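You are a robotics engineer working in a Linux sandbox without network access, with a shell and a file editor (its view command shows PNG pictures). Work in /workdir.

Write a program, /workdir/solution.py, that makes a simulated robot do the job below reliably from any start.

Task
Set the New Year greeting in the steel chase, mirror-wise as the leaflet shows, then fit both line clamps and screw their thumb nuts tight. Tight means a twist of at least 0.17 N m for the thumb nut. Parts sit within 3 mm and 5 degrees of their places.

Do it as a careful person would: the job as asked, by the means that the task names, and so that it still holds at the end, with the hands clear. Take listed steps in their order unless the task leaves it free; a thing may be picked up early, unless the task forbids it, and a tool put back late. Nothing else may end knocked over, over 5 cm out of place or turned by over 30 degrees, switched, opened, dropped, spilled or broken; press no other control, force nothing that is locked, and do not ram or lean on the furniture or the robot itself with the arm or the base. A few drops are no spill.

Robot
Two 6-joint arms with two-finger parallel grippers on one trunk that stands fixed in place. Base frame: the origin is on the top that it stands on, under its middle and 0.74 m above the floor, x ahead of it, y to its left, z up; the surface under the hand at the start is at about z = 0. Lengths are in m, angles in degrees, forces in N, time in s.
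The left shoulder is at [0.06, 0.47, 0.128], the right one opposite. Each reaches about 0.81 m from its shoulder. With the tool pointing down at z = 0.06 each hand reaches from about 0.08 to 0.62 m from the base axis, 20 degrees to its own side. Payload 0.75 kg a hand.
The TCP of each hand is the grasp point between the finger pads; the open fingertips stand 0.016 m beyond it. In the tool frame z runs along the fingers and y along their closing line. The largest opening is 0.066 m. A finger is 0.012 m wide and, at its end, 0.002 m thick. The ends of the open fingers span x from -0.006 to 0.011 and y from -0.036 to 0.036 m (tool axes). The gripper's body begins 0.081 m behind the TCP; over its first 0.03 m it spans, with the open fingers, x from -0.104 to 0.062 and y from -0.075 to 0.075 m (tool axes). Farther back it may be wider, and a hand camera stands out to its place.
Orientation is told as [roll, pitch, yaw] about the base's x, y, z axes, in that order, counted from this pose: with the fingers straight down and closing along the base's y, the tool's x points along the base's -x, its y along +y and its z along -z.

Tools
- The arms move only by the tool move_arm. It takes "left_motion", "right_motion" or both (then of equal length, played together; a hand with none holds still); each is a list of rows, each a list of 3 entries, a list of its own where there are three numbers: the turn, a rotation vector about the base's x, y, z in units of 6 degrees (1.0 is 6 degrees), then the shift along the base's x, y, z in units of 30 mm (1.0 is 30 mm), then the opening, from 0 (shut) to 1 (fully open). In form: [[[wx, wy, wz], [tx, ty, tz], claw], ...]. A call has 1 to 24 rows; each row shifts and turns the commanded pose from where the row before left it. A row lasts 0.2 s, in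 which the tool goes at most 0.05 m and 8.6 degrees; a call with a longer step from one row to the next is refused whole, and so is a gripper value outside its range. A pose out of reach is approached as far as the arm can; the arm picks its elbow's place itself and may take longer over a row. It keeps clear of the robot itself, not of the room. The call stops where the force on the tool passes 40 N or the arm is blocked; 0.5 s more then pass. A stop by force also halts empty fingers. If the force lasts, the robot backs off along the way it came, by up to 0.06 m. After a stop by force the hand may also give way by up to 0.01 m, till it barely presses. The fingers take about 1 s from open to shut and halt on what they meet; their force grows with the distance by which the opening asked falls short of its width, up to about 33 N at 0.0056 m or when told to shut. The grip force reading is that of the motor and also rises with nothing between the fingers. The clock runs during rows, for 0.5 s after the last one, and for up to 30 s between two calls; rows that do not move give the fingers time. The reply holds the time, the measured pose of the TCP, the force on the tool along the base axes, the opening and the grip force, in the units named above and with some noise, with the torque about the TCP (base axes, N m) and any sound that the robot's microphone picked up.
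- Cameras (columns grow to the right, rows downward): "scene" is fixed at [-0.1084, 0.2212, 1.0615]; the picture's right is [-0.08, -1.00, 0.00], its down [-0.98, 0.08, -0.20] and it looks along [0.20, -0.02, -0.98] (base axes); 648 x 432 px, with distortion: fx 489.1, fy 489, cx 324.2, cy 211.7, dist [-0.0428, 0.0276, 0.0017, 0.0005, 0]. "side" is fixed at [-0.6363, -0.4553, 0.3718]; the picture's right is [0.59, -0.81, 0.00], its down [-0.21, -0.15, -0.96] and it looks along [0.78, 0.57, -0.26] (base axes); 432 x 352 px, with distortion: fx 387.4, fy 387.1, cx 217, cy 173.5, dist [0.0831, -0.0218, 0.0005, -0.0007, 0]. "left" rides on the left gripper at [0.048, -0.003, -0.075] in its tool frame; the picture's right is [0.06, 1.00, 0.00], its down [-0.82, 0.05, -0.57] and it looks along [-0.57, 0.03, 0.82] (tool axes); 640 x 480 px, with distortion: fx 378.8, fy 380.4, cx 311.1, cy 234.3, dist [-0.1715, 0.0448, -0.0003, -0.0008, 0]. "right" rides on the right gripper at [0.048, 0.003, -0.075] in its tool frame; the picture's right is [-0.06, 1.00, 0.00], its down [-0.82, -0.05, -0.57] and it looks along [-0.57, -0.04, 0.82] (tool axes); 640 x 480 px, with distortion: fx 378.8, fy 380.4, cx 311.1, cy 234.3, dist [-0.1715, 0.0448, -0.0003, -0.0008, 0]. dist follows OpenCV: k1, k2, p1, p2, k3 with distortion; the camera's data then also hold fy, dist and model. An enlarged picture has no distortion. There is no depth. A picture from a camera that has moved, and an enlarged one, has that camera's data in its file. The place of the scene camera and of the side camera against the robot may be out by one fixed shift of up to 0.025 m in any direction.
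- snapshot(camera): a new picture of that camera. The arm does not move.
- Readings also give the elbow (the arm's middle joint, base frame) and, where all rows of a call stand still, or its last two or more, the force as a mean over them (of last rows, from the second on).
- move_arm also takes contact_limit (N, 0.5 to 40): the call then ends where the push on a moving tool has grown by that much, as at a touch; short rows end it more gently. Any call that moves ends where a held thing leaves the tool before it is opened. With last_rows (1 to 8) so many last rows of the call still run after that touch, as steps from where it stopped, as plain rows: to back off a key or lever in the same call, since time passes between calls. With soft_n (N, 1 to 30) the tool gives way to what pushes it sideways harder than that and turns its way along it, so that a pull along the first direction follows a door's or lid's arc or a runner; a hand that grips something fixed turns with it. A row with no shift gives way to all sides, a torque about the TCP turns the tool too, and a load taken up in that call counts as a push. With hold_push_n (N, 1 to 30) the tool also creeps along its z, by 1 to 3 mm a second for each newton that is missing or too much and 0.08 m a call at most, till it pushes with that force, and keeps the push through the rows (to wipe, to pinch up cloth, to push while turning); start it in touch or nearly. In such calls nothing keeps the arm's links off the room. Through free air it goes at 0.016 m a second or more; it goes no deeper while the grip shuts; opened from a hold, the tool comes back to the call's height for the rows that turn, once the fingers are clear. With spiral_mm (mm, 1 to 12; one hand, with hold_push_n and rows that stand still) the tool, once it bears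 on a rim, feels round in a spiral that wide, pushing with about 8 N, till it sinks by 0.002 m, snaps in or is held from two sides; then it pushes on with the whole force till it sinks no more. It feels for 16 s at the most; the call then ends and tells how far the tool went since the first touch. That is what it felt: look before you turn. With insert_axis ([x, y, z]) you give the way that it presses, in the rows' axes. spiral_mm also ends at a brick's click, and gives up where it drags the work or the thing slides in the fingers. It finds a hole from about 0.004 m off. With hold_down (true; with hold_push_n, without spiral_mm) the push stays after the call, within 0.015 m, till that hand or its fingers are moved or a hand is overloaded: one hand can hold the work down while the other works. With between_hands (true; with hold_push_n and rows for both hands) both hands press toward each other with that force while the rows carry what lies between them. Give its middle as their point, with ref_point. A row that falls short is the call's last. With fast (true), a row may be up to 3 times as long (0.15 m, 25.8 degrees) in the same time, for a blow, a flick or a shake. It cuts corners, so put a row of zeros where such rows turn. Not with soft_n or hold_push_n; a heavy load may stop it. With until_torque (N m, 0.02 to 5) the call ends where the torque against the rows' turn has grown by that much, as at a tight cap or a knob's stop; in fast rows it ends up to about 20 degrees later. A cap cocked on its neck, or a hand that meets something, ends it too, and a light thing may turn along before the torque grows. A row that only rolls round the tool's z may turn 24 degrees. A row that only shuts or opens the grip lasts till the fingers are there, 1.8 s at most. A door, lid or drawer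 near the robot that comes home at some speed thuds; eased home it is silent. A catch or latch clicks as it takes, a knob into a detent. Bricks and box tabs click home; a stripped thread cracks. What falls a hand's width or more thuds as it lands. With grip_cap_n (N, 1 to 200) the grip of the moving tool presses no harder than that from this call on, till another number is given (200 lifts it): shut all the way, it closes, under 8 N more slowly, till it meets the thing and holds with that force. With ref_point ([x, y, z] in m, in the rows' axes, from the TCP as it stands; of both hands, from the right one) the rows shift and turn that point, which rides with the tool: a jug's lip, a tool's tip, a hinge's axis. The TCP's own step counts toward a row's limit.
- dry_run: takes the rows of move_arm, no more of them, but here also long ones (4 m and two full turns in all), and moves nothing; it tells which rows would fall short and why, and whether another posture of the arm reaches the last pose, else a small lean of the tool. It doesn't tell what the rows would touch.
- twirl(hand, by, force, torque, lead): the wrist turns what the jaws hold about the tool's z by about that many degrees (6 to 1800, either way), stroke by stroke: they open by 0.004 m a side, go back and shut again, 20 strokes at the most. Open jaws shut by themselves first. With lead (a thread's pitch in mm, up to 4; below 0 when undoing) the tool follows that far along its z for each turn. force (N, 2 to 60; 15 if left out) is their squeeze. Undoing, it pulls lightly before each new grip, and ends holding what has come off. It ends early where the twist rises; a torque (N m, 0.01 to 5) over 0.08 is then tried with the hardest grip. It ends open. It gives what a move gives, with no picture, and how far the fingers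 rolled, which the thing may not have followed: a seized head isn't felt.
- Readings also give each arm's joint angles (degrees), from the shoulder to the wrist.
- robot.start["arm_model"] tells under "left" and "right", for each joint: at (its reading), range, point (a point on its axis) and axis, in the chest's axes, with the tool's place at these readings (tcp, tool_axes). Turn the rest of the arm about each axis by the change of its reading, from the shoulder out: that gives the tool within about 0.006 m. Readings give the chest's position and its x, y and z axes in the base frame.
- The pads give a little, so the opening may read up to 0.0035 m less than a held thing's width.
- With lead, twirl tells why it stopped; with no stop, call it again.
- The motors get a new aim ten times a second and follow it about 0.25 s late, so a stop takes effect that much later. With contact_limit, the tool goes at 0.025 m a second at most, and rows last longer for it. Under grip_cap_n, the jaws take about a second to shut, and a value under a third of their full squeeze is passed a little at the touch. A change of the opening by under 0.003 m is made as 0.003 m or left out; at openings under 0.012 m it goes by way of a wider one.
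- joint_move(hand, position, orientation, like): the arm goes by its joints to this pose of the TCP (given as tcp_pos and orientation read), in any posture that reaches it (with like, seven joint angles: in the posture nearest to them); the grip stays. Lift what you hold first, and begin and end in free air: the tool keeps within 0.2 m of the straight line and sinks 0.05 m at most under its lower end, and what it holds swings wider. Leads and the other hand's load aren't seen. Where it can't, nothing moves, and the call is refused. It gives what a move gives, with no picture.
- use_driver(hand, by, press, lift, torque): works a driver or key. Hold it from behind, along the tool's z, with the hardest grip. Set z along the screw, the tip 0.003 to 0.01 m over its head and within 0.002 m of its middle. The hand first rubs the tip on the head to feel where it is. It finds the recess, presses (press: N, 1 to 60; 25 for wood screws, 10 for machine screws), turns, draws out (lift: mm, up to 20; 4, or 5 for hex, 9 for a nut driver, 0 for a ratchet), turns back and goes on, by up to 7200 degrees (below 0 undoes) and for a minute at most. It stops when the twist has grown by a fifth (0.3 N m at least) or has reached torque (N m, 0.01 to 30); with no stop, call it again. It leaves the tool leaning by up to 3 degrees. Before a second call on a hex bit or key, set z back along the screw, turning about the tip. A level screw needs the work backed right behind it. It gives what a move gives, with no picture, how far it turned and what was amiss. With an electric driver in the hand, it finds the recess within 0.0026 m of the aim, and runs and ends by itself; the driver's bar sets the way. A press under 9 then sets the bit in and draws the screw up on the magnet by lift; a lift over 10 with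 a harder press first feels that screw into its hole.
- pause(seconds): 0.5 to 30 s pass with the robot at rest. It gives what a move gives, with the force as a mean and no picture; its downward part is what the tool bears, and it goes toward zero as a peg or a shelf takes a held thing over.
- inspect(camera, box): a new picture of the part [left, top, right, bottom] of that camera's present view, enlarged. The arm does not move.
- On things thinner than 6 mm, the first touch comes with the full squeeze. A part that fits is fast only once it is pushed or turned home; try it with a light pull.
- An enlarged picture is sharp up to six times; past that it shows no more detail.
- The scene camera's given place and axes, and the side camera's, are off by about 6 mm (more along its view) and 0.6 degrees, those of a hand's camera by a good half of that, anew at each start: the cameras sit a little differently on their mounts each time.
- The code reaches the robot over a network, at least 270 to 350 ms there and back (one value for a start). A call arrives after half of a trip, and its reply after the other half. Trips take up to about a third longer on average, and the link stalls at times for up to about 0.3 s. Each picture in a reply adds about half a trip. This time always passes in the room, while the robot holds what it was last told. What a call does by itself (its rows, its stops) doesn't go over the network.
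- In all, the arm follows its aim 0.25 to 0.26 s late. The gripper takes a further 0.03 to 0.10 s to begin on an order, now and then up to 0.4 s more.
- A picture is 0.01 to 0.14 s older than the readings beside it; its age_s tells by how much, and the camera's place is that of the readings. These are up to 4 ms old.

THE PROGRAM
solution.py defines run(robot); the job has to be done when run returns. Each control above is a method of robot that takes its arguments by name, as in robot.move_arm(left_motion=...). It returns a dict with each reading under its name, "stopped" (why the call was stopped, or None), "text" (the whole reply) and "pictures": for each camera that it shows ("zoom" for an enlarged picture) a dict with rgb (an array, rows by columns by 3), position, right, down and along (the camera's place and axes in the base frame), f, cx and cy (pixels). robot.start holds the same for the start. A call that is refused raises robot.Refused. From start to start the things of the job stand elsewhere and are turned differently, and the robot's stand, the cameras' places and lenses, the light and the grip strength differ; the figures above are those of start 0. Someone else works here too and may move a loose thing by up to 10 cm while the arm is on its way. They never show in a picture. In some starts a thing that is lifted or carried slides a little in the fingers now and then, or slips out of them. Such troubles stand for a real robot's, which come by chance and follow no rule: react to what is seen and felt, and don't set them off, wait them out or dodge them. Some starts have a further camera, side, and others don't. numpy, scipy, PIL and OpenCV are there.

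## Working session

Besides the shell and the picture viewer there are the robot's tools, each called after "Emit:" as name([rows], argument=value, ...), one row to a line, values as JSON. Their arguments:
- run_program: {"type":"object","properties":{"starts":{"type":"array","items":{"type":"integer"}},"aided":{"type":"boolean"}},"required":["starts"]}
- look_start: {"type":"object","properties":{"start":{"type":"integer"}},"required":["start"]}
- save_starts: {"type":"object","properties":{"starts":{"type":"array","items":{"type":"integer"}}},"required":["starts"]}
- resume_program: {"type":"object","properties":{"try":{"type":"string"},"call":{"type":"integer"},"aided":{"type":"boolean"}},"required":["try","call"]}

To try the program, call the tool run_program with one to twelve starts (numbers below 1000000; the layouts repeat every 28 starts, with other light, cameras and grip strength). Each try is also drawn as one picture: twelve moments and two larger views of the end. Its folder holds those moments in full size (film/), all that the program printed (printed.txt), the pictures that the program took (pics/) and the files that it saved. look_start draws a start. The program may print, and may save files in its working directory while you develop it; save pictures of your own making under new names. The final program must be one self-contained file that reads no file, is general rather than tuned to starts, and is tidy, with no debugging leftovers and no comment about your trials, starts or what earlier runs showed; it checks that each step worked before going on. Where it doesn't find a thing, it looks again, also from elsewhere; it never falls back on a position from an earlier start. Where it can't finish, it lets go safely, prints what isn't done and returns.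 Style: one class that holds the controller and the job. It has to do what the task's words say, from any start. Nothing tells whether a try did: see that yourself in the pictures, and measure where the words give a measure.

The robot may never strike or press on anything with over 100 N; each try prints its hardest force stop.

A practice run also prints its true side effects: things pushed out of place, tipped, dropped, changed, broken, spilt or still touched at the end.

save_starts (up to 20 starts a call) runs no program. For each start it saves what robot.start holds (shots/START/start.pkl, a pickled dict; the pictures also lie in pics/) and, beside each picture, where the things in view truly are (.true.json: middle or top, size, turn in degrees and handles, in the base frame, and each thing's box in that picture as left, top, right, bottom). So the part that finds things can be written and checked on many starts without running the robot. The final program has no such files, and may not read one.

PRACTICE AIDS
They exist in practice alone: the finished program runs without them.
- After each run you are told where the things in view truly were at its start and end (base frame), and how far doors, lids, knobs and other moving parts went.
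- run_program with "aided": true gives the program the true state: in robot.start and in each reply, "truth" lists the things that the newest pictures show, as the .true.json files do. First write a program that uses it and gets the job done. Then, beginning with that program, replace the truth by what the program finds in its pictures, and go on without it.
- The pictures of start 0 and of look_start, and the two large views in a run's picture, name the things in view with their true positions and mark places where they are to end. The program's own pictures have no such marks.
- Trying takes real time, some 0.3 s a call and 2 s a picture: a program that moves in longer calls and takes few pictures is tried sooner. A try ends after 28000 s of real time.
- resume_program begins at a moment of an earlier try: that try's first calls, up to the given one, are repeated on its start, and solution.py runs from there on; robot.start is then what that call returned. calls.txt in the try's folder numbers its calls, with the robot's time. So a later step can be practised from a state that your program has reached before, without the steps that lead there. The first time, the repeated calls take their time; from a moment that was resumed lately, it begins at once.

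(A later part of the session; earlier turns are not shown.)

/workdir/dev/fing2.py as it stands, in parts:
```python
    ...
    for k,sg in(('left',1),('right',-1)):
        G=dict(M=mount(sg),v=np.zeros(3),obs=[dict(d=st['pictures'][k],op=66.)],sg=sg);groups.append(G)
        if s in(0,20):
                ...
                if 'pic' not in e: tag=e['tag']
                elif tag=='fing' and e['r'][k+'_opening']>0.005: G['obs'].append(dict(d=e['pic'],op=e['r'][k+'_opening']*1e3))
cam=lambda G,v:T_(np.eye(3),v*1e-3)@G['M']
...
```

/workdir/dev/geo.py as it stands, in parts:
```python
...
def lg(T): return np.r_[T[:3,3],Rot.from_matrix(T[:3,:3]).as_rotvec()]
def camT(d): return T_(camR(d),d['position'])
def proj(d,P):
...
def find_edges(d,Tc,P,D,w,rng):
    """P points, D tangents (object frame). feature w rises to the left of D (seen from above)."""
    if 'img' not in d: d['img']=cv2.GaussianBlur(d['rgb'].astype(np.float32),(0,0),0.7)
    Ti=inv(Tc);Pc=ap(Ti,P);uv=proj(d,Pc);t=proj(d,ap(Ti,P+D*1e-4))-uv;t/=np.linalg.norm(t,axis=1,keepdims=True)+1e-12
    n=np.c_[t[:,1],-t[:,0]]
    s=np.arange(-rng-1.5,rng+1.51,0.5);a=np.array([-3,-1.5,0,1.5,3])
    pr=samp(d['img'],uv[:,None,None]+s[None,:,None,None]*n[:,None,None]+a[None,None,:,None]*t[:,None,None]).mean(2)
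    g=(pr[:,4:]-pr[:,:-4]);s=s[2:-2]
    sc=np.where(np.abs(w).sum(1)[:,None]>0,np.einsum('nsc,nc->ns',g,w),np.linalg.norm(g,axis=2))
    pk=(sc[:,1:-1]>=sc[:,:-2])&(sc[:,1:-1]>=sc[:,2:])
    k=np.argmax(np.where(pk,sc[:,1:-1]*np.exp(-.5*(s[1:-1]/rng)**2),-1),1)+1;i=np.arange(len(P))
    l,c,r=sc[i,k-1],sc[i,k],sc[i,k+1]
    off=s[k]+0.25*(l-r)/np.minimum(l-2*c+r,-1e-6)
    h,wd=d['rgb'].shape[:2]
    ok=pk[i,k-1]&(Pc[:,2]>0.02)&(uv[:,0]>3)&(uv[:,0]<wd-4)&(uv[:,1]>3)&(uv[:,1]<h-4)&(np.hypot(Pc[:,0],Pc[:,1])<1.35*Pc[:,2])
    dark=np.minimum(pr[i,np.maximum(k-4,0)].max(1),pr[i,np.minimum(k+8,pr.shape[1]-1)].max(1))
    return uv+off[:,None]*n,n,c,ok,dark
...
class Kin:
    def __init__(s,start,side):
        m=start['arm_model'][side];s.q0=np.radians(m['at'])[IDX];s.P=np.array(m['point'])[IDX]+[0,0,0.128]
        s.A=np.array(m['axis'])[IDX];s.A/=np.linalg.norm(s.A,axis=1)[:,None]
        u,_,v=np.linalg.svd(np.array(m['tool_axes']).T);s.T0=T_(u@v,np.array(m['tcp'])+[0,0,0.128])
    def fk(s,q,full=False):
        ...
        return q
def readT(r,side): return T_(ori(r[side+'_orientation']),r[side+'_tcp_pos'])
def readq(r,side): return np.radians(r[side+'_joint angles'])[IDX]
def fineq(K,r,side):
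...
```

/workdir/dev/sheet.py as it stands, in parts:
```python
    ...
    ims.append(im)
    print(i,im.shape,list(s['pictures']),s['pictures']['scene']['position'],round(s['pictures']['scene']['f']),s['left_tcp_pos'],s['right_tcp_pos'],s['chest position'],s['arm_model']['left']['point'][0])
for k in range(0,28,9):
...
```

View /workdir/tmp/m.png

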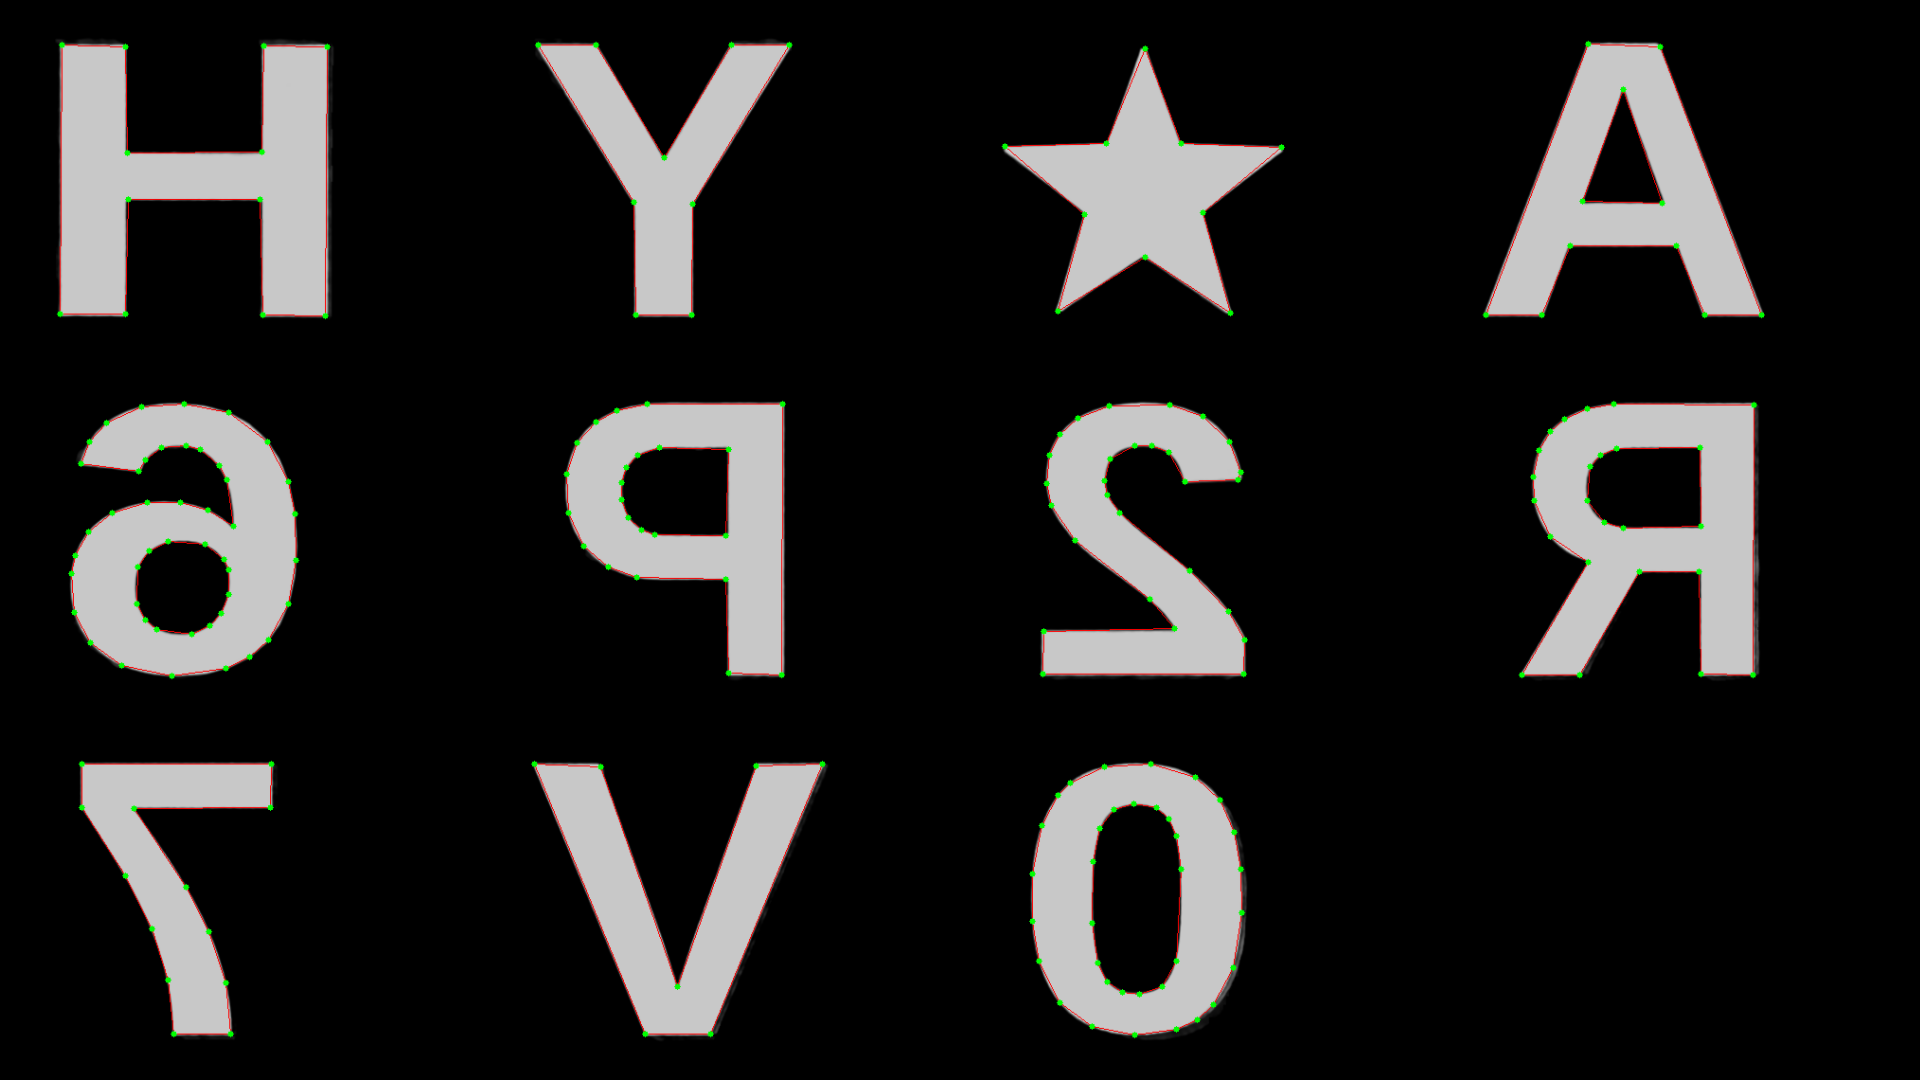

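View /workdir/tmp/m2.png

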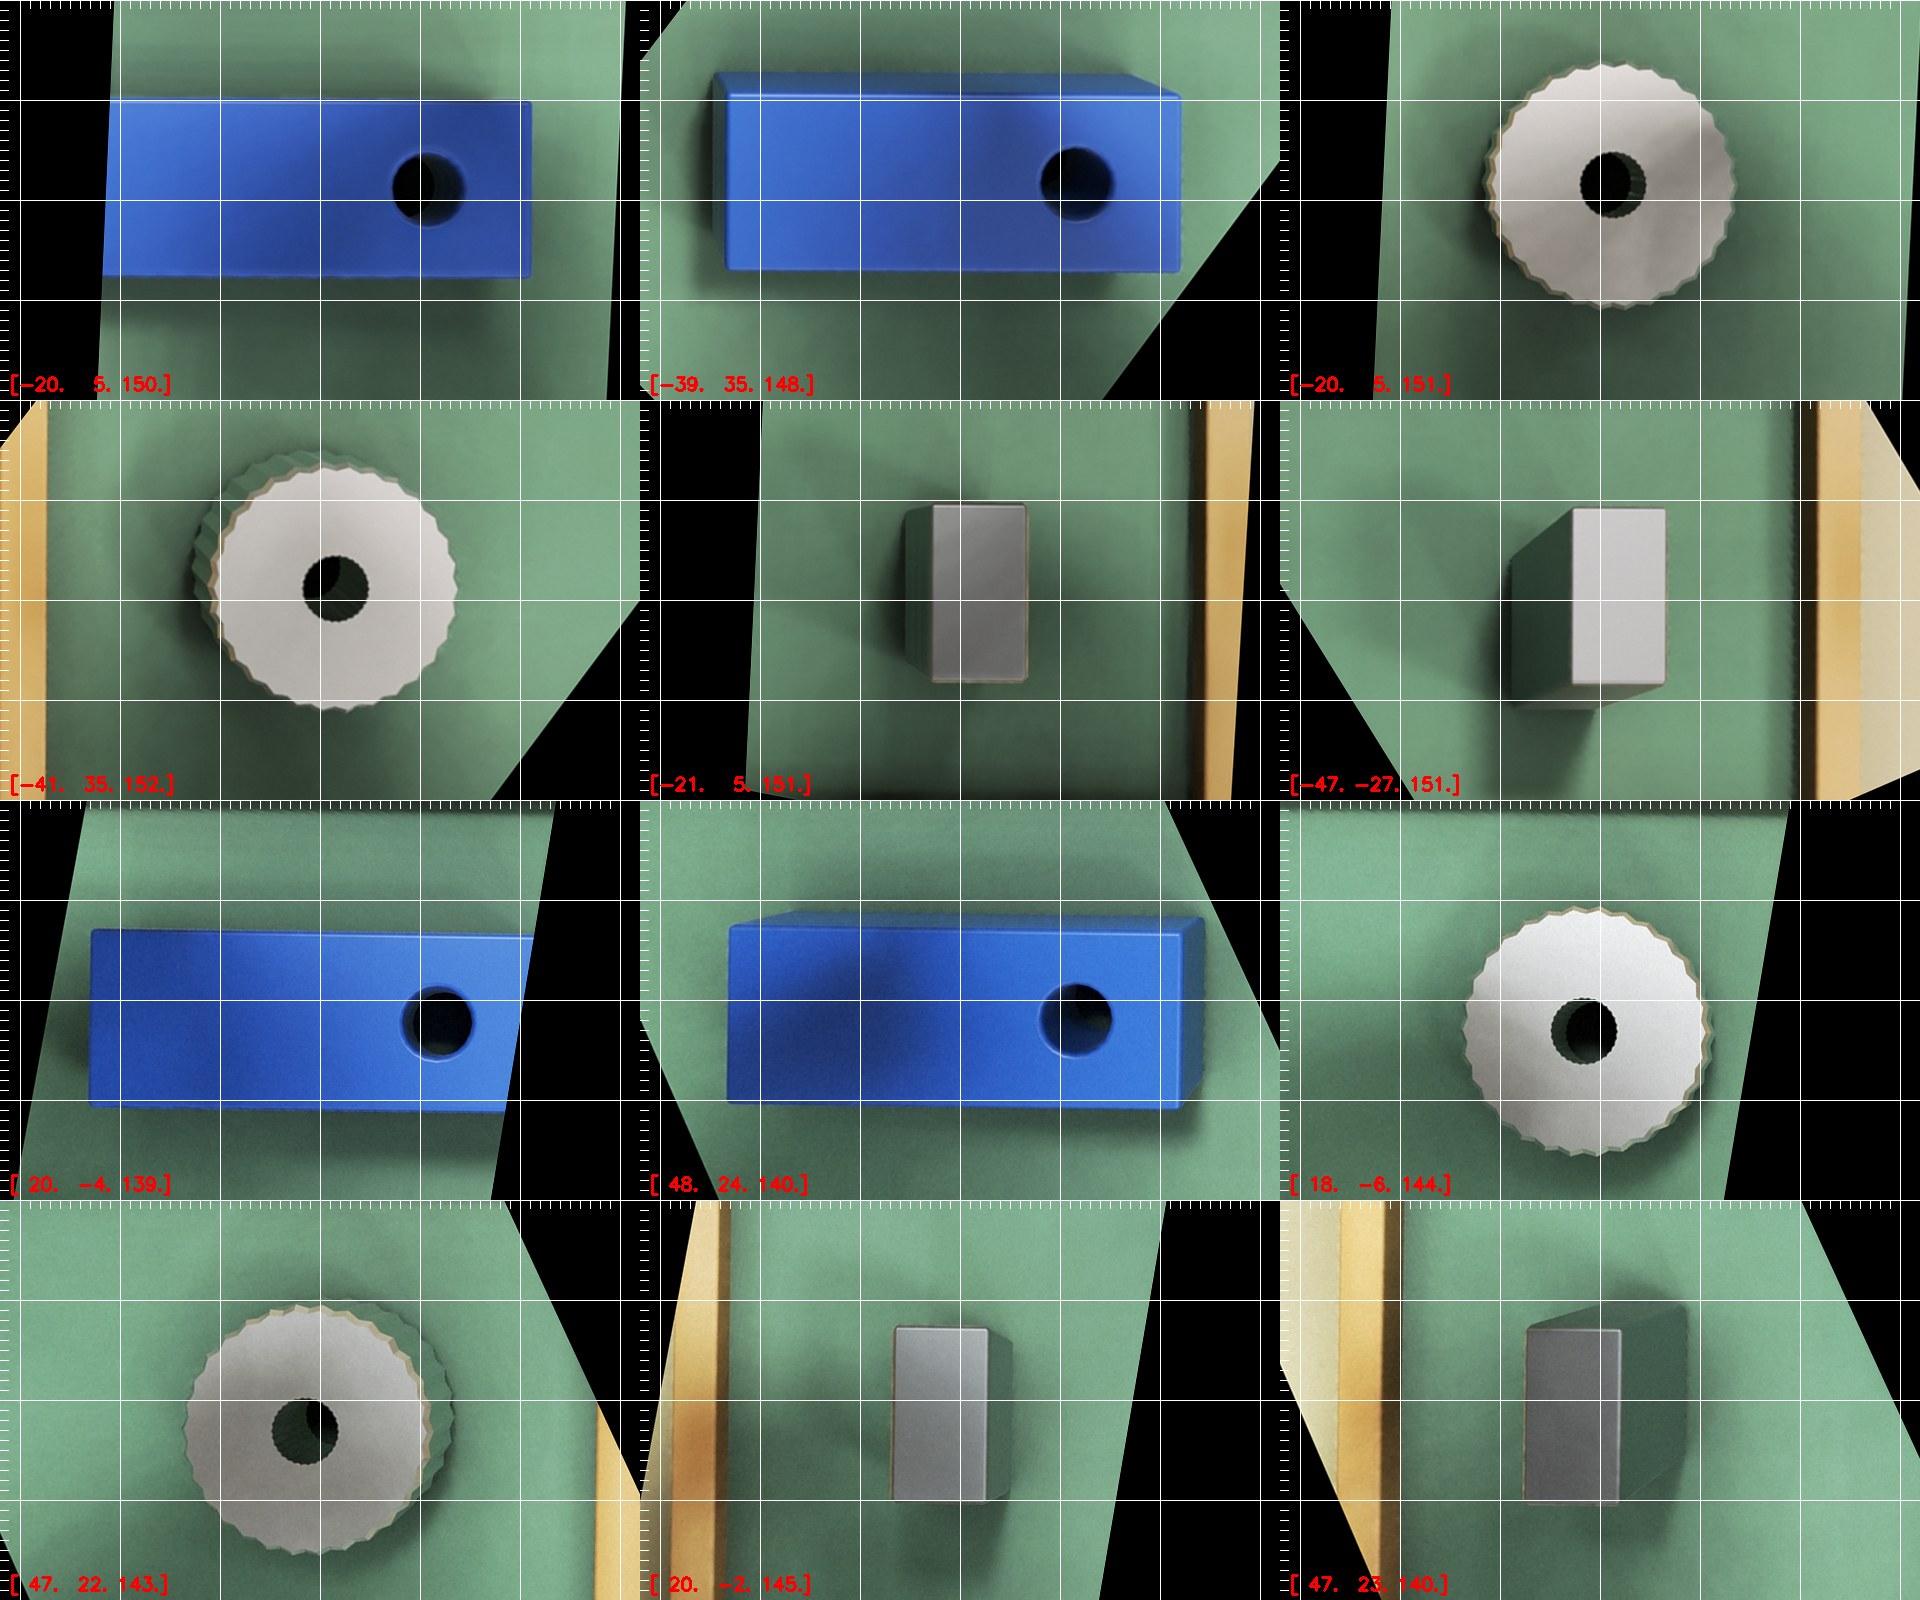

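```bash
cd /workdir && cat > src/a_head.py <<'E'
"""Set "HAPPY 2027" mirror-wise in the chase, fit both line clamps and tighten their nuts.

Lengths are in millimetres and poses are 4x4 matrices. A thing's frame lies in the middle of its
foot, x along the line of type and y toward the head of the letter.

One Kalman filter holds the joint offsets of both arms, the seats of the hand cameras and the poses
of all things. It is fed by fitting known outlines to the edges in the hand cameras' pictures.
"""
from types import SimpleNamespace as Record

import cv2
import numpy as np
from scipy.linalg import block_diag
from scipy.spatial.transform import Rotation

# The two lines, each from the closed end of its slot; `way` is the side of that end along x.
LINES = (Record(y=21.0, way=1, kinds=("space", "H", "A", "P", "P", "Y", "space")),
         Record(y=-21.0, way=-1, kinds=("star", "7", "2", "0", "2", "star")))
NUT_TORQUE = 0.17

CHASE_TOP, SLOT_FLOOR, SLOT_HALF, SLOT_END, SLOT_BACK = 15.0, 8.0, 9.5, 51.0, 97.0
STUD_X, STUD_TOP, PITCH = 86.0, 29.0, 1.0
FELT, TRAY_HALF = 7.0, (80.0, 100.0)
DEPTH, CLAMP_HOLE = 17.7, 12.3
SIZES = {"chase": (210.0, 92.0, CHASE_TOP), "space": (9.8, DEPTH, 19.0),
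         "clamp": (45.5, DEPTH, 12.0), "nut": (24.6, 24.6, 8.0)}
WIDTHS = {"H": 17.0, "A": 17.5, "P": 14.3, "Y": 16.2, "star": 22.8, "2": 13.6, "0": 13.9,
          "7": 12.9, "6": 14.7, "R": 15.2, "V": 18.0}
SIZES.update({kind: (width, DEPTH, 23.0) for kind, width in WIDTHS.items()})

# Outlines of the raised, mirrored faces; the face lies to the left, and "/" begins a counter.
GLYPHS = {
    "H": "-7.1,7.2 -7.1,-7.2 -3.5,-7.2 -3.5,-1 3.5,-1 3.5,-7.2 7.1,-7.2 7.1,7.2 3.5,7.2 3.5,1.5 "
         "-3.5,1.5 -3.5,7.2",
    "A": "-1.9,7.2 -7.35,-7.2 -4.25,-7.2 -2.8,-3.5 2.8,-3.5 4.25,-7.2 7.35,-7.2 1.9,7.2 / "
         "0,4.9 2.1,-1.2 -2.1,-1.2",
    "P": "-4.3,6.2 -5.3,5.1 -5.8,3.4 -5.7,1.4 -4.9,-.4 -3.6,-1.5 -2,-2.1 2.75,-2.1 2.75,-7.2 "
         "5.75,-7.2 5.75,7.2 -1.5,7.2 -3.1,6.9 / "
         "2.75,4.8 2.75,.2 -1,.2 -2.2,.8 -2.8,2.1 -2.7,3.6 -2,4.4 -.8,4.8",
    "Y": "-6.75,7.2 -1.55,-1.3 -1.55,-7.2 1.55,-7.2 1.55,-1.3 6.75,7.2 3.55,7.2 0,1.2 -3.55,7.2",
    "star": "-7.55,1.8 -3.15,-1.8 -4.7,-7.15 0,-4.05 4.7,-7.15 3.15,-1.8 7.55,1.8 1.95,2 0,7.2 "
            "-1.95,2",
    "2": "-3.4,6.5 -4.5,5.5 -5.1,4.2 -5,1.8 -3.7,-.1 .4,-3.2 1.7,-4.8 -5.35,-4.8 -5.35,-7.2 "
         "5.35,-7.2 5.35,-5.2 4.5,-3.7 2.4,-1.6 -1.2,1.4 -2.1,3 -1.7,4.2 -.4,4.9 1.3,4.6 2.2,3 "
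         "5.25,3.1 4.7,5.1 3.2,6.6 1.3,7.2 -1.6,7.1",
    "0": "0,7.25 -2.6,6.75 -4.25,5.5 -5.2,3.5 -5.6,0 -5.2,-3.5 -4.15,-5.5 -2.5,-6.75 0,-7.25 "
         "2.5,-6.75 4.15,-5.5 5.2,-3.5 5.6,0 5.2,3.5 4.25,5.5 2.6,6.75 / "
         "0,5.1 1.3,4.7 2.05,3.4 2.35,0 2.05,-3.4 1.3,-4.6 0,-5 -1.3,-4.6 -2.05,-3.4 -2.35,0 "
         "-2.05,3.4 -1.3,4.7",
    "7": "-5.05,7.2 -5.05,4.9 -2.7,1.2 -1.3,-1.6 -.45,-4.2 -.15,-7.2 2.85,-7.2 2.6,-4.4 1.75,-1.7 "
         ".55,.6 -2.25,4.85 5.05,4.85 5.05,7.2",
    "6": "-2.2,7 -4.4,6 -5.4,4 -2.4,3.6 -1.2,4.9 .9,4.8 2.3,3.2 2.6,.7 -.2,2 -3.8,1.4 -5.7,-.8 "
         "-5.8,-3.8 -3.8,-6.4 -.6,-7.2 3.2,-6.4 5.5,-3.4 5.9,1.4 4.4,5.2 1.6,7 / "
         "-.8,-.1 1.5,-.4 2.4,-2.2 1.8,-4.2 0,-5 -2,-4.2 -2.5,-2",
    "R": "-3.9,6.4 -5.2,4.7 -5.5,2.1 -4.6,.2 -2.6,-1.2 -6.1,-7.2 -3.1,-7.2 .1,-1.7 3.25,-1.7 "
         "3.25,-7.2 6.1,-7.2 6.1,7.2 -1.3,7.2 / -2.5,3.8 -1.1,4.8 3.25,4.8 3.25,.6 -1.3,.6 -2.7,2.1",
    "V": "-7.6,7.2 -1.75,-7.2 1.75,-7.2 7.6,7.2 4.1,7.2 0,-4.6 -4.1,7.2",
}

# What grows toward the inside of an outline, as a mix of red, green and blue; "any" has no sign.
COLOURS = {"light": (.58, .58, .58), "dark": (-.58, -.58, -.58), "red": (1, -.5, -.5),
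           "steel": (-.5, -.5, 1), "blue": (-1, 0, 1), "green": (-1, 1, 0), "any": (0, 0, 0)}

# The gripper, in the tool frame. Finger edges: outer, tip, tip and back, for a shut +y finger.
FULL_OPENING, WRIST = 66.0, 200.0
TIP = np.array([3.5, 0.0, 15.3])
FINGER_EDGES = (((14.2, 15.7, -14), (8.7, 1.6, 15.5)), ((9.5, 0, 15.37), (-1, -.11, 15.2)),
                ((-1, -.11, 15.2), (-11.9, 2.96, -14)))
FINGER_COVER = ((11, -1, 17), (-2, -1, 17), (-26, 4, -40), (-15, 60, -45), (14, 75, -30),
                (17, 22, -22), (11, 3, 17))
DOWN = np.diag([-1.0, 1.0, -1.0, 1.0])
JOINTS = [0, 1, 3, 4, 5, 6]
DEGREE = np.pi / 180


def shift(x=0.0, y=0.0, z=0.0):
    pose = np.eye(4)
    pose[:3, 3] = x, y, z
    return pose


def step_pose(step):
    """The pose that a shift and a rotation vector stand for."""
    pose = shift(*step[:3])
    pose[:3, :3] = cv2.Rodrigues(np.array(step[3:], float))[0]
    return pose


def pose_step(pose):
    return np.r_[pose[:3, 3], Rotation.from_matrix(pose[:3, :3]).as_rotvec()]


def turn(axis, degrees):
    return step_pose(np.eye(6)[3 + "xyz".index(axis)] * degrees * DEGREE)


def frame(axes, position):
    """A pose from three roughly square axes and a position."""
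    left, _, right = np.linalg.svd(np.array(axes, float).T)
    pose = shift(*position)
    pose[:3, :3] = left @ right
    return pose


def invert(pose):
    return np.linalg.inv(pose)


def apply(pose, points):
    return np.asarray(points, float) @ pose[:3, :3].T + pose[:3, 3]


def adjoint(pose):
    axes = pose[:3, :3]
    return np.block([[axes, np.cross(pose[:3, 3], axes.T).T], [np.zeros((3, 3)), axes]])


def difference(pose, other):
    """The shift and the turn about base axes that lead from `other` to `pose`."""
    return np.r_[pose[:3, 3] - other[:3, 3], pose_step(pose @ invert(other))[3:]]


def displaced(pose, step):
    moved = step_pose(np.r_[0, 0, 0, step[3:]]) @ pose
    moved[:3, 3] = pose[:3, 3] + step[:3]
    return moved


def bearing(vector):
    return np.degrees(np.arctan2(vector[1], vector[0]))


def wrap(degrees):
    return (degrees + 180) % 360 - 180


def spread(shifts, degrees):
    return np.r_[np.broadcast_to(shifts, 3), np.broadcast_to(degrees, 3) * DEGREE]


def rectangle(x0, x1, y0, y1):
    return np.array([(x0, y0), (x1, y0), (x1, y1), (x0, y1)], float)


def circle(x, radius):
    angles = np.arange(24) * np.pi / 12
    return np.c_[x + radius * np.cos(angles), radius * np.sin(angles)]


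def box_corners(size):
    foot = rectangle(-size[0] / 2, size[0] / 2, -size[1] / 2, size[1] / 2)
    return np.r_[np.c_[foot, np.zeros(4)], np.c_[foot, np.full(4, size[2])]]


def outline(polygon, z, colour, spacing, weight=1.0, near=1.0):
    """Edge samples round a polygon: point, tangent, colour, weight, and weight on the near side."""
    samples = []
    for start, end in zip(polygon, np.roll(polygon, -1, 0)):
        length = np.linalg.norm(end - start)
        count = max(1, round(length / spacing))
        for part in (np.arange(count) + .5) / count:
            samples.append([*(start + part * (end - start)), z, *((end - start) / length), 0,
                            *COLOURS[colour], weight, weight * near])
    return samples


def make_shape(samples, size):
    samples = np.array(samples)
    return Record(points=samples[:, :3], tangents=samples[:, 3:6], colours=samples[:, 6:9],
                  weights=samples[:, 9], near=samples[:, 10], size=np.array(size))


def shape_of(kind):
    """The edges by which a thing is known, all in the plane of its top."""
    width, depth, top = SIZES[kind]
    rim = rectangle(-width / 2, width / 2, -depth / 2, depth / 2)
    if kind == "chase":
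        samples = outline(rim, top, "steel", 3)
        samples += outline(rectangle(-90, 90, -42.55, -36.5), top, "red", 3)
        for line in LINES:
            ends = sorted((line.way * SLOT_END, -line.way * SLOT_BACK))
            slot = rectangle(*ends, line.y - SLOT_HALF, line.y + SLOT_HALF)
            samples += outline(slot, top, "any", 3, .2)
    elif kind == "clamp":
        samples = outline(rim, top, "blue", 1.5, near=0) + outline(rim, top, "any", 3, .3)
        samples += outline(circle(CLAMP_HOLE, 3.7), top, "dark", 1, near=.4)
    elif kind == "nut":
        samples = outline(circle(0, width / 2 - .3), top, "any", 1.5, .5)
        samples += outline(circle(0, 3.3), top, "dark", 1, 1.5)
    elif kind == "space":
        samples = outline(rim - .15 * np.sign(rim), top, "any", 1)
    else:
        samples = []
        for loop in GLYPHS[kind].split("/"):
            polygon = np.array([corner.split(",") for corner in loop.split()], float)
            samples += outline(polygon, top, "light", 1.2, near=.15)
        samples += outline(rim, top, "any", 2, .3, near=.3)
        for sample in samples:
            sample[2] -= 0 if any(sample[6:9]) else 2.2
    return make_shape(samples, SIZES[kind])


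def finger_shape(opening):
    """The edges of both fingertips as the hand's camera sees them against the table."""
    samples = []
    for side in (-1, 1):
        for edge in FINGER_EDGES:
            start, end = (np.array(edge) + (0, opening / 2, 0)) * (1, side, 1)
            tangent = side * (end - start) / np.linalg.norm(end - start)
            samples += [[*(start + part * (end - start)), *tangent, *COLOURS["dark"], 1, 1]
                        for part in np.linspace(.12, .88, 10)]
    return make_shape(samples, (0, 0, 0))


def project(picture, points):
    """Pixels of points that are given in the camera's frame."""
    depth = np.maximum(points[..., 2], 1.0)
    x, y = points[..., 0] / depth, points[..., 1] / depth
    k1, k2, p1, p2, k3 = picture.dist
    r2 = np.minimum(x * x + y * y, 2.0)
    gain = 1 + r2 * (k1 + r2 * (k2 + r2 * k3))
    return np.stack([x * gain + 2 * p1 * x * y + p2 * (r2 + 2 * x * x),
                     y * gain + p1 * (r2 + 2 * y * y) + 2 * p2 * x * y], -1) * picture.focal + picture.centre


def sample(image, pixels, outside=None):
    grid = pixels.reshape(len(pixels), -1, 2).astype(np.float32)
    border = cv2.BORDER_REPLICATE if outside is None else cv2.BORDER_CONSTANT
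    values = cv2.remap(image, grid, None, cv2.INTER_LINEAR, borderMode=border, borderValue=outside or 0)
    return values.reshape(pixels.shape[:-1] + image.shape[2:])


def cover(mask, pixels):
    cv2.fillPoly(mask, [np.round(np.clip(pixels, -3000, 3000)).astype(np.int32)], 0)


E
cat > src/b_core.py <<'E'
class Typesetter:
    """The controller and the job."""

    class Setback(Exception):
        """A step did not work out; it may be tried again after a new look."""

    def __init__(self, robot):
        self.robot = robot
        self.shapes = {kind: shape_of(kind) for kind in SIZES}
        self.covariance = np.zeros((0, 0))
        self.unknowns = []
        self.things = []
        self.chase = None
        self.arms = [self.new_arm("left", 1), self.new_arm("right", -1)]
        self.take_readings(robot.start)
        for arm in self.arms:
            arm.aim = arm.reading

    # ------------------------------------------------------------------ estimation

    def unknown(self, value, sigma):
        """Add six numbers to the filter: joint offsets, or the error of a pose."""
        count = len(self.covariance)
        self.covariance = block_diag(self.covariance, np.diag(sigma ** 2))
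        self.unknowns.append(Record(value=value, rows=slice(count, count + 6)))
        return self.unknowns[-1]

    def fade(self, unknown, keep, sigma):
        """Keep that share of what is known about an unknown and let the rest lapse to `sigma`."""
        self.covariance[unknown.rows] *= keep
        self.covariance[:, unknown.rows] *= keep
        self.covariance[unknown.rows, unknown.rows] += (1 - keep ** 2) * np.diag(sigma ** 2)

    def restart(self, thing, pose, sigma, arm=None):
        """A thing is now at `pose`: in the base frame, or in the tool frame of the arm that holds it."""
        thing.pose.value, thing.arm = pose, arm
        self.fade(thing.pose, 0, sigma)

    def new_thing(self, kind, pose, sigma):
        thing = Record(kind=kind, size=np.array(SIZES[kind]), pose=self.unknown(pose, sigma), arm=None,
                       placed=False)
        self.things.append(thing)
        return thing

    def new_arm(self, name, side):
        model = self.robot.start["arm_model"][name]
        chest = np.array(self.robot.start["chest position"])
        axes = np.array(model["axis"])[JOINTS]
        points = (np.array(model["point"])[JOINTS] + chest) * 1000
        along, right = np.array([-.574, .0345 * side, .818]), np.array([.06 * side, .9982, 0])
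        seat = frame([right, np.cross(along, right), along], (48, -2.4 * side, -75))
        return Record(name=name, side=side, shoulder=points[1], points=points,
                      axes=axes / np.linalg.norm(axes, axis=1, keepdims=True),
                      zero=np.radians(model["at"])[JOINTS],
                      home=frame(model["tool_axes"], (np.array(model["tcp"]) + chest) * 1000),
                      offsets=self.unknown(np.zeros(6), np.radians([.9, .5, .5, 2.5, 2.0, 2.5])),
                      seat=self.unknown(seat, spread(4, .25)),
                      play=self.unknown(np.eye(4), spread(.5, .15)),
                      reading=None, lag=np.zeros(6), claw=FULL_OPENING)

    @staticmethod
    def kinematics(arm, joints):
        """The tool's pose, and the twist of each joint in the base frame."""
        pose, twists = np.eye(4), []
        for axis, point, angle in zip(arm.axes, arm.points, joints - arm.zero):
            direction = pose[:3, :3] @ axis
            twists.append(np.r_[np.cross(apply(pose, point), direction), direction])
            pose = pose @ shift(*point) @ step_pose(np.r_[0, 0, 0, axis * angle]) @ shift(*-point)
        return pose @ arm.home, np.array(twists).T

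    def joints_for(self, arm, pose):
        azimuth = bearing(pose[:3, 3] - arm.shoulder)
        joints = np.radians([-azimuth, 20, 90, 0, 70, wrap(bearing(-pose[:3, 0]) - azimuth)])
        scale = spread(1, 1 / DEGREE * WRIST)
        for _ in range(12):
            reached, twists = self.kinematics(arm, joints)
            slope = scale[:, None] * (adjoint(shift(*-reached[:3, 3])) @ twists)
            error = scale * difference(pose, reached)
            joints = joints + np.clip(np.linalg.solve(slope.T @ slope + 200 * np.eye(6), slope.T @ error), -.4, .4)
            if np.abs(error).max() < 2:
                break
        return joints

    def misreading(self, arm, joints):
        """What the joint offsets do to the tool's pose at these joint readings."""
        return self.kinematics(arm, joints + arm.offsets.value)[0] @ invert(self.kinematics(arm, joints)[0])

    def tool(self, arm):
        """Where the tool truly is, as far as is known."""
        return self.misreading(arm, arm.joints) @ arm.reading @ arm.play.value

    def where(self, thing):
        return self.tool(thing.arm) @ thing.pose.value if thing.arm else thing.pose.value

    def in_chase(self, thing):
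        return invert(self.chase.pose.value) @ self.where(thing)

    def take_readings(self, reply):
        for arm in self.arms:
            reading = shift(*np.array(reply[arm.name + "_tcp_pos"]) * 1000)
            reading[:3, :3] = Rotation.from_euler("xyz", reply[arm.name + "_orientation"], True).as_matrix()
            reading = reading @ DOWN
            if arm.reading is not None:
                moved = np.linalg.norm(difference(reading, arm.reading) * spread(1, 100 / DEGREE))
                keep = np.exp(-moved / 150)
                arm.play.value = step_pose(keep * pose_step(arm.play.value))
                self.fade(arm.play, keep, spread(.5, .15))
            arm.reading = reading
            arm.joints = np.radians(reply[arm.name + "_joint angles"])[JOINTS]
            arm.opening = reply[arm.name + "_opening"] * 1000

    def expect(self, arm, thing):
        """A thing's pose before the hand's camera, and its slope by the unknowns. None is the tool."""
        slope = np.zeros((6, len(self.covariance)))
        in_tool = np.eye(4)
        if thing:
            slope[:, thing.pose.rows] = np.eye(6)
            in_tool = thing.pose.value
        if thing and not thing.arm:
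            in_tool = invert(self.tool(arm)) @ thing.pose.value
            slope[:, arm.play.rows] = -adjoint(invert(in_tool))
            twists = self.kinematics(arm, arm.joints + arm.offsets.value)[1]
            slope[:, arm.offsets.rows] = -adjoint(invert(thing.pose.value)) @ twists
        seen = invert(arm.seat.value) @ in_tool
        slope[:, arm.seat.rows] = -adjoint(invert(seen))
        return seen, slope

    def learn(self, slope, step, information):
        """Take in a fit that moved an expected pose by `step`."""
        prior = slope @ self.covariance @ slope.T
        gain = self.covariance @ slope.T @ np.linalg.inv(prior)
        self.covariance -= gain @ (prior - np.linalg.inv(np.linalg.inv(prior) + information)) @ gain.T
        self.covariance = (self.covariance + self.covariance.T) / 2
        change = gain @ step
        for unknown in self.unknowns:
            part = change[unknown.rows]
            unknown.value = unknown.value + part if unknown.value.ndim == 1 else unknown.value @ step_pose(part)

    # ------------------------------------------------------------------ seeing

    @staticmethod
    def as_picture(data, arm=None):
        image = cv2.GaussianBlur(data["rgb"].astype(np.float32), (0, 0), .7)
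        return Record(image=image, clear=np.ones(image.shape[:2], np.float32), arm=arm,
                      focal=np.array([data["f"], data.get("fy", data["f"])]),
                      centre=np.array([data["cx"], data["cy"]]), dist=data.get("dist", (0,) * 5),
                      place=frame([data["right"], data["down"], data["along"]], np.array(data["position"]) * 1000))

    def look(self, arm):
        return self.as_picture(self.robot.snapshot(camera=arm.name)["pictures"][arm.name], arm)

    def camera(self, picture):
        return self.tool(picture.arm) @ picture.arm.seat.value if picture.arm else picture.place

    def unhidden(self, picture, thing=None):
        """The part of a picture that neither the fingers nor things in front of `thing` cover."""
        mask, arm = picture.clear.copy(), picture.arm
        if arm:
            for side in (-1, 1):
                finger = (np.array(FINGER_COVER) + (0, arm.opening / 2, 0)) * (1, side, 1)
                cover(mask, project(picture, apply(invert(arm.seat.value), finger)))
        if thing:
            view = invert(self.camera(picture))
            tops = {id(other): view @ self.where(other) @ shift(z=other.size[2]) for other in self.things}
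            for other in self.things:
                top = tops[id(other)]
                nearer = np.linalg.norm(top[:3, 3]) < np.linalg.norm(tops[id(thing)][:3, 3])
                higher = self.where(other)[2, 3] + other.size[2] > self.where(thing)[2, 3] + thing.size[2] + 2.5
                if other is not thing and top[2, 3] > 30 and (higher or nearer and thing is self.chase):
                    if other is not self.chase:
                        corners = apply(top @ shift(z=-other.size[2]), box_corners(other.size + (1.5, 1.5, .5)))
                        cover(mask, cv2.convexHull(project(picture, corners).astype(np.float32))[:, 0])
        return cv2.erode(mask, np.ones((3, 3)))

    @staticmethod
    def overhead(picture, mask, plane, half, cell):
        """A plane (given before the camera) as seen from straight above, and where it is seen."""
        steps = np.arange(-half, half + 1) * cell
        points = apply(plane, np.dstack([*np.meshgrid(steps, steps), np.zeros((len(steps),) * 2)]))
        pixels = project(picture, points)
        blur = .4 * cell * picture.focal[0] / np.linalg.norm(plane[:3, 3])
        image = cv2.GaussianBlur(picture.image, (0, 0), max(blur, .3))
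        return sample(image, pixels), sample(mask, pixels, 0) * (points[..., 2] > 20)

    def search(self, picture, mask, seen, kind, reach, angles, cell):
        """Score a kind of thing at all shifts up to `reach` from `seen`; gives best scores and angles."""
        shape = self.shapes[kind]
        core = int(np.hypot(*shape.size[:2]) / 2 / cell) + 2
        image, clear = self.overhead(picture, mask, seen @ shift(z=shape.size[2]), int(reach / cell) + core, cell)
        image = cv2.GaussianBlur(image, (0, 0), .7)
        slopes = (np.gradient(image, axis=1) + 1j * np.gradient(image, axis=0)) * clear[..., None]
        floor = 1.5 + .03 * image.mean(2)
        fields = []
        for colour in np.unique(shape.colours, axis=0):
            if colour.any():
                field = slopes @ colour / np.hypot(np.abs(slopes @ colour), floor)
            else:
                field = (slopes ** 2).sum(2) / ((np.abs(slopes) ** 2).sum(2) + floor ** 2)
            fields.append((np.dstack([field.real, field.imag]).astype(np.float32),
                           (shape.colours == colour).all(1), 1 if colour.any() else 2))
        scores = []
        for angle in angles:
            twist = np.exp(1j * angle * DEGREE)
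            spots = (shape.points @ (1, 1j, 0)) * twist / cell + core * (1 + 1j)
            normals = (shape.tangents @ (1, 1j, 0)) * twist * 1j
            score = 0
            for field, chosen, power in fields:
                kernel = np.zeros((2 * core + 1,) * 2, complex)
                cells = np.round(spots.imag[chosen]).astype(int), np.round(spots.real[chosen]).astype(int)
                np.add.at(kernel, cells, normals[chosen] ** power * shape.weights[chosen])
                score = score + cv2.matchTemplate(field, np.dstack([kernel.real, kernel.imag]).astype(np.float32),
                                                  cv2.TM_CCORR)
            scores.append(score / shape.weights.sum())
        return np.max(scores, 0), np.asarray(angles)[np.argmax(scores, 0)]

    @staticmethod
    def peaks(scores, angles, cell, count, apart=8.0):
        """The best places of a search, each as its score and its pose from where the search began."""
        scores, found = scores.copy(), []
        for _ in range(count):
            row, column = np.unravel_index(scores.argmax(), scores.shape)
            x, y = (np.array([column, row]) - len(scores) // 2) * cell
            found.append((scores[row, column], shift(x, y) @ turn("z", angles[row, column])))
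            cv2.circle(scores, (int(column), int(row)), int(apart / cell), -1, -1)
        return found

    @staticmethod
    def edges(picture, mask, shape, seen, span):
        """For each edge sample: the normal, the nearest fitting edge, a weight and whether it is found."""
        points = apply(seen, shape.points)
        pixels = project(picture, points)
        tangents = project(picture, apply(seen, shape.points + .1 * shape.tangents)) - pixels
        tangents /= np.linalg.norm(tangents, axis=1, keepdims=True) + 1e-12
        normals = tangents[:, ::-1] * (1, -1)
        across, along = np.arange(-span - 1.5, span + 1.6, .5), np.linspace(-2.4, 2.4, 5)
        profiles = sample(picture.image, pixels[:, None, None] + across[:, None, None] * normals[:, None, None]
                          + along[:, None] * tangents[:, None, None]).mean(2)
        rises, across = profiles[:, 4:] - profiles[:, :-4], across[3:-3]
        rises = np.where(shape.colours.any(1)[:, None], np.einsum("nsc,nc->ns", rises, shape.colours),
                         np.linalg.norm(rises, axis=2))
        before, rise, after = rises[:, :-2], rises[:, 1:-1], rises[:, 2:]
        merit = np.where((rise >= before) & (rise >= after), rise * np.exp(-.5 * (across / span) ** 2), 0)
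        best = np.arange(len(points)), merit.argmax(1)
        offsets = across[best[1]] + .25 * (before - after)[best] / np.minimum((before - 2 * rise + after)[best], -1e-6)
        eye = invert(seen)[:3, 3] - shape.points
        facing = np.cross(shape.tangents, eye)[:, 2] / np.linalg.norm(eye, axis=1)
        weights = np.where(facing < -.08, shape.near, shape.weights)
        weights = weights * (sample(mask, pixels[None], 0)[0] > .99) * (points[:, 2] > 20)
        return normals, pixels + offsets[:, None] * normals, weights, np.clip(merit[best] / 8 - .4, 0, 1)

    def fit(self, picture, mask, shape, seen, expected, covariance, spans):
        """Draw an outline onto the picture's edges, starting at `seen` and held by what is expected."""
        stiffness = np.linalg.inv(covariance)
        for span in spans:
            normals, targets, weights, found = self.edges(picture, mask, shape, seen, span)
            for _ in range(3):
                errors, *nudged = [((project(picture, apply(seen, shape.points + nudge)) - targets) * normals).sum(1)
                                   for nudge in np.r_[np.zeros((1, 3)), .01 * np.eye(3)]]
                slope = (np.array(nudged) - errors).T / .01
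                slope = np.c_[slope, np.cross(shape.points, slope)]
                trust = weights * found / (1 + (errors / max(.25 * span, .5)) ** 2) ** 1.5 / .7 ** 2
                information = slope.T @ (slope * trust[:, None])
                pull = slope.T @ (trust * errors) + stiffness @ pose_step(invert(expected) @ seen)
                seen = seen @ step_pose(-np.linalg.solve(information + stiffness, pull))
        step = pose_step(invert(expected) @ seen)
        return Record(seen=seen, step=step, information=information, surprise=np.sqrt(step @ stiffness @ step),
                      share=(weights * found * (np.abs(errors) < 1.2)).sum() / max(weights.sum(), 1e-6),
                      shown=weights.sum() / shape.weights.sum())

    def track(self, picture, thing, reach=0.0, angles=(0,), least=.6):
        """Measure a thing, if need be after a search round where it is expected; tells if it is there."""
        expected, slope = self.expect(picture.arm, thing)
        mask, seen, spans = self.unhidden(picture, thing), expected, (5, 3, 2, 2)
        if reach:
            cell = 2.0 if thing is self.chase else .7
            seen = expected @ self.peaks(*self.search(picture, mask, expected, thing.kind, reach, angles, cell),
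                                         cell, 1)[0][1]
            spans = (12, 8) + spans if thing is self.chase else spans
        fit = self.fit(picture, mask, self.shapes[thing.kind], seen, expected,
                       slope @ self.covariance @ slope.T, spans)
        good = fit.share >= least and fit.shown > .15 and fit.surprise < 8
        if good:
            self.learn(slope, fit.step, fit.information)
        return good

    def track_fingers(self, picture):
        """Measure how the camera sits on its hand by the fingertips in its picture."""
        expected, slope = self.expect(picture.arm, None)
        covariance, shape = slope @ self.covariance @ slope.T, finger_shape(picture.arm.opening)
        fits = [self.fit(picture, picture.clear, shape, shift(x, y) @ expected, expected, covariance,
                         (18, 12, 8, 5, 3, 2)) for x in (-2, 2) for y in (-4, 0, 4)]
        fit = max(fits, key=lambda fit: fit.share)
        if fit.share > .8:
            self.learn(slope, fit.step, fit.information)
        return fit.share > .8

    # ------------------------------------------------------------------ moving

    def command_for(self, arm, goal):
        """What has to be commanded for the tool to come to `goal`."""
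        joints = self.joints_for(arm, goal) - arm.offsets.value
        return displaced(invert(self.misreading(arm, joints)) @ goal @ invert(arm.play.value), arm.lag)

    @staticmethod
    def rows_to(arm, aim, pace):
        """Rows along a straight line; the wrist rolls the way round that keeps it within its range."""
        azimuths = [bearing(pose[:3, 3] - arm.shoulder) for pose in (arm.aim, aim)]
        rolls = [wrap(bearing(-pose[:3, 0]) - azimuth) for pose, azimuth in zip((arm.aim, aim), azimuths)]
        yaw = rolls[1] - rolls[0] + wrap(azimuths[1] - azimuths[0])
        way, lean = (aim - arm.aim)[:3, 3], difference(turn("z", -yaw) @ aim, arm.aim)[3:]
        count = int(max(np.linalg.norm(way) / pace, (abs(yaw) + np.linalg.norm(lean) / DEGREE) / 8.3)) + 1
        poses = [turn("z", yaw * part) @ displaced(arm.aim, np.r_[0, 0, 0, lean * part])
                 for part in np.linspace(0, 1, count + 1)]
        arm.aim = aim
        return [[(difference(after, before)[3:] / DEGREE / 6).tolist(), (way / count / 30).tolist(),
                 arm.claw / FULL_OPENING] for before, after in zip(poses, poses[1:])]

    def play_rows(self, arm, rows, **options):
        for first in range(0, len(rows), 24):
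            reply = self.robot.move_arm(**{arm.name + "_motion": rows[first:first + 24]}, **options)
            self.take_readings(reply)
            if reply["stopped"]:
                arm.aim = arm.reading
                break
        return reply

    def move(self, arm, *goals, pace=40.0, **options):
        """Go through true tool poses, `pace` millimetres a row."""
        rows = [row for goal in goals for row in self.rows_to(arm, self.command_for(arm, goal), pace)]
        arm.goal = goals[-1]
        return self.play_rows(arm, rows, **options)

    def descend(self, arm, goal, heights):
        """Come down to `goal` through free air in stages, making up for the arm's lag at each."""
        for height in heights:
            self.move(arm, shift(z=height) @ goal, pace=15)
            error = difference(arm.goal, self.tool(arm))
            arm.lag = np.clip(arm.lag + .8 * error, -spread(15, 4), spread(15, 4))

    def jump(self, arm, goal):
        """Go by the joints, which also tells for certain what the arm's command is."""
        arm.lag = np.zeros(6)
        aim = self.command_for(arm, goal)
        angles = Rotation.from_matrix((aim @ DOWN)[:3, :3]).as_euler("xyz", True)
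        like = np.insert(np.degrees(self.joints_for(arm, aim)), 2, 0)
        self.take_readings(self.robot.joint_move(hand=arm.name, position=(aim[:3, 3] / 1000).tolist(),
                                                 orientation=angles.tolist(), like=like.tolist()))
        arm.aim, arm.goal = aim, goal

    def grip(self, arm, opening):
        arm.claw = opening
        return self.play_rows(arm, [[[0, 0, 0], [0, 0, 0], opening / FULL_OPENING]])

E
python3 -c "
import pickle
st=pickle.load(open('shots/0/start.pkl','rb'));print([k for k in st], st['pictures']['left'].keys())"
```

```text
['stopped', 'text', 'time_s', 'left_tcp_pos', 'left_orientation', 'left_ft_force', 'left_ft_torque', 'left_opening', 'left_grip_force', 'left_joint angles', 'left_elbow', 'right_tcp_pos', 'right_orientation', 'right_ft_force', 'right_ft_torque', 'right_opening', 'right_grip_force', 'right_joint angles', 'right_elbow', 'chest position', 'chest axes', 'pictures', 'arm_model'] dict_keys(['position', 'right', 'down', 'along', 'f', 'cx', 'cy', 'fy', 'dist', 'model', 'age_s', 'rgb'])
```

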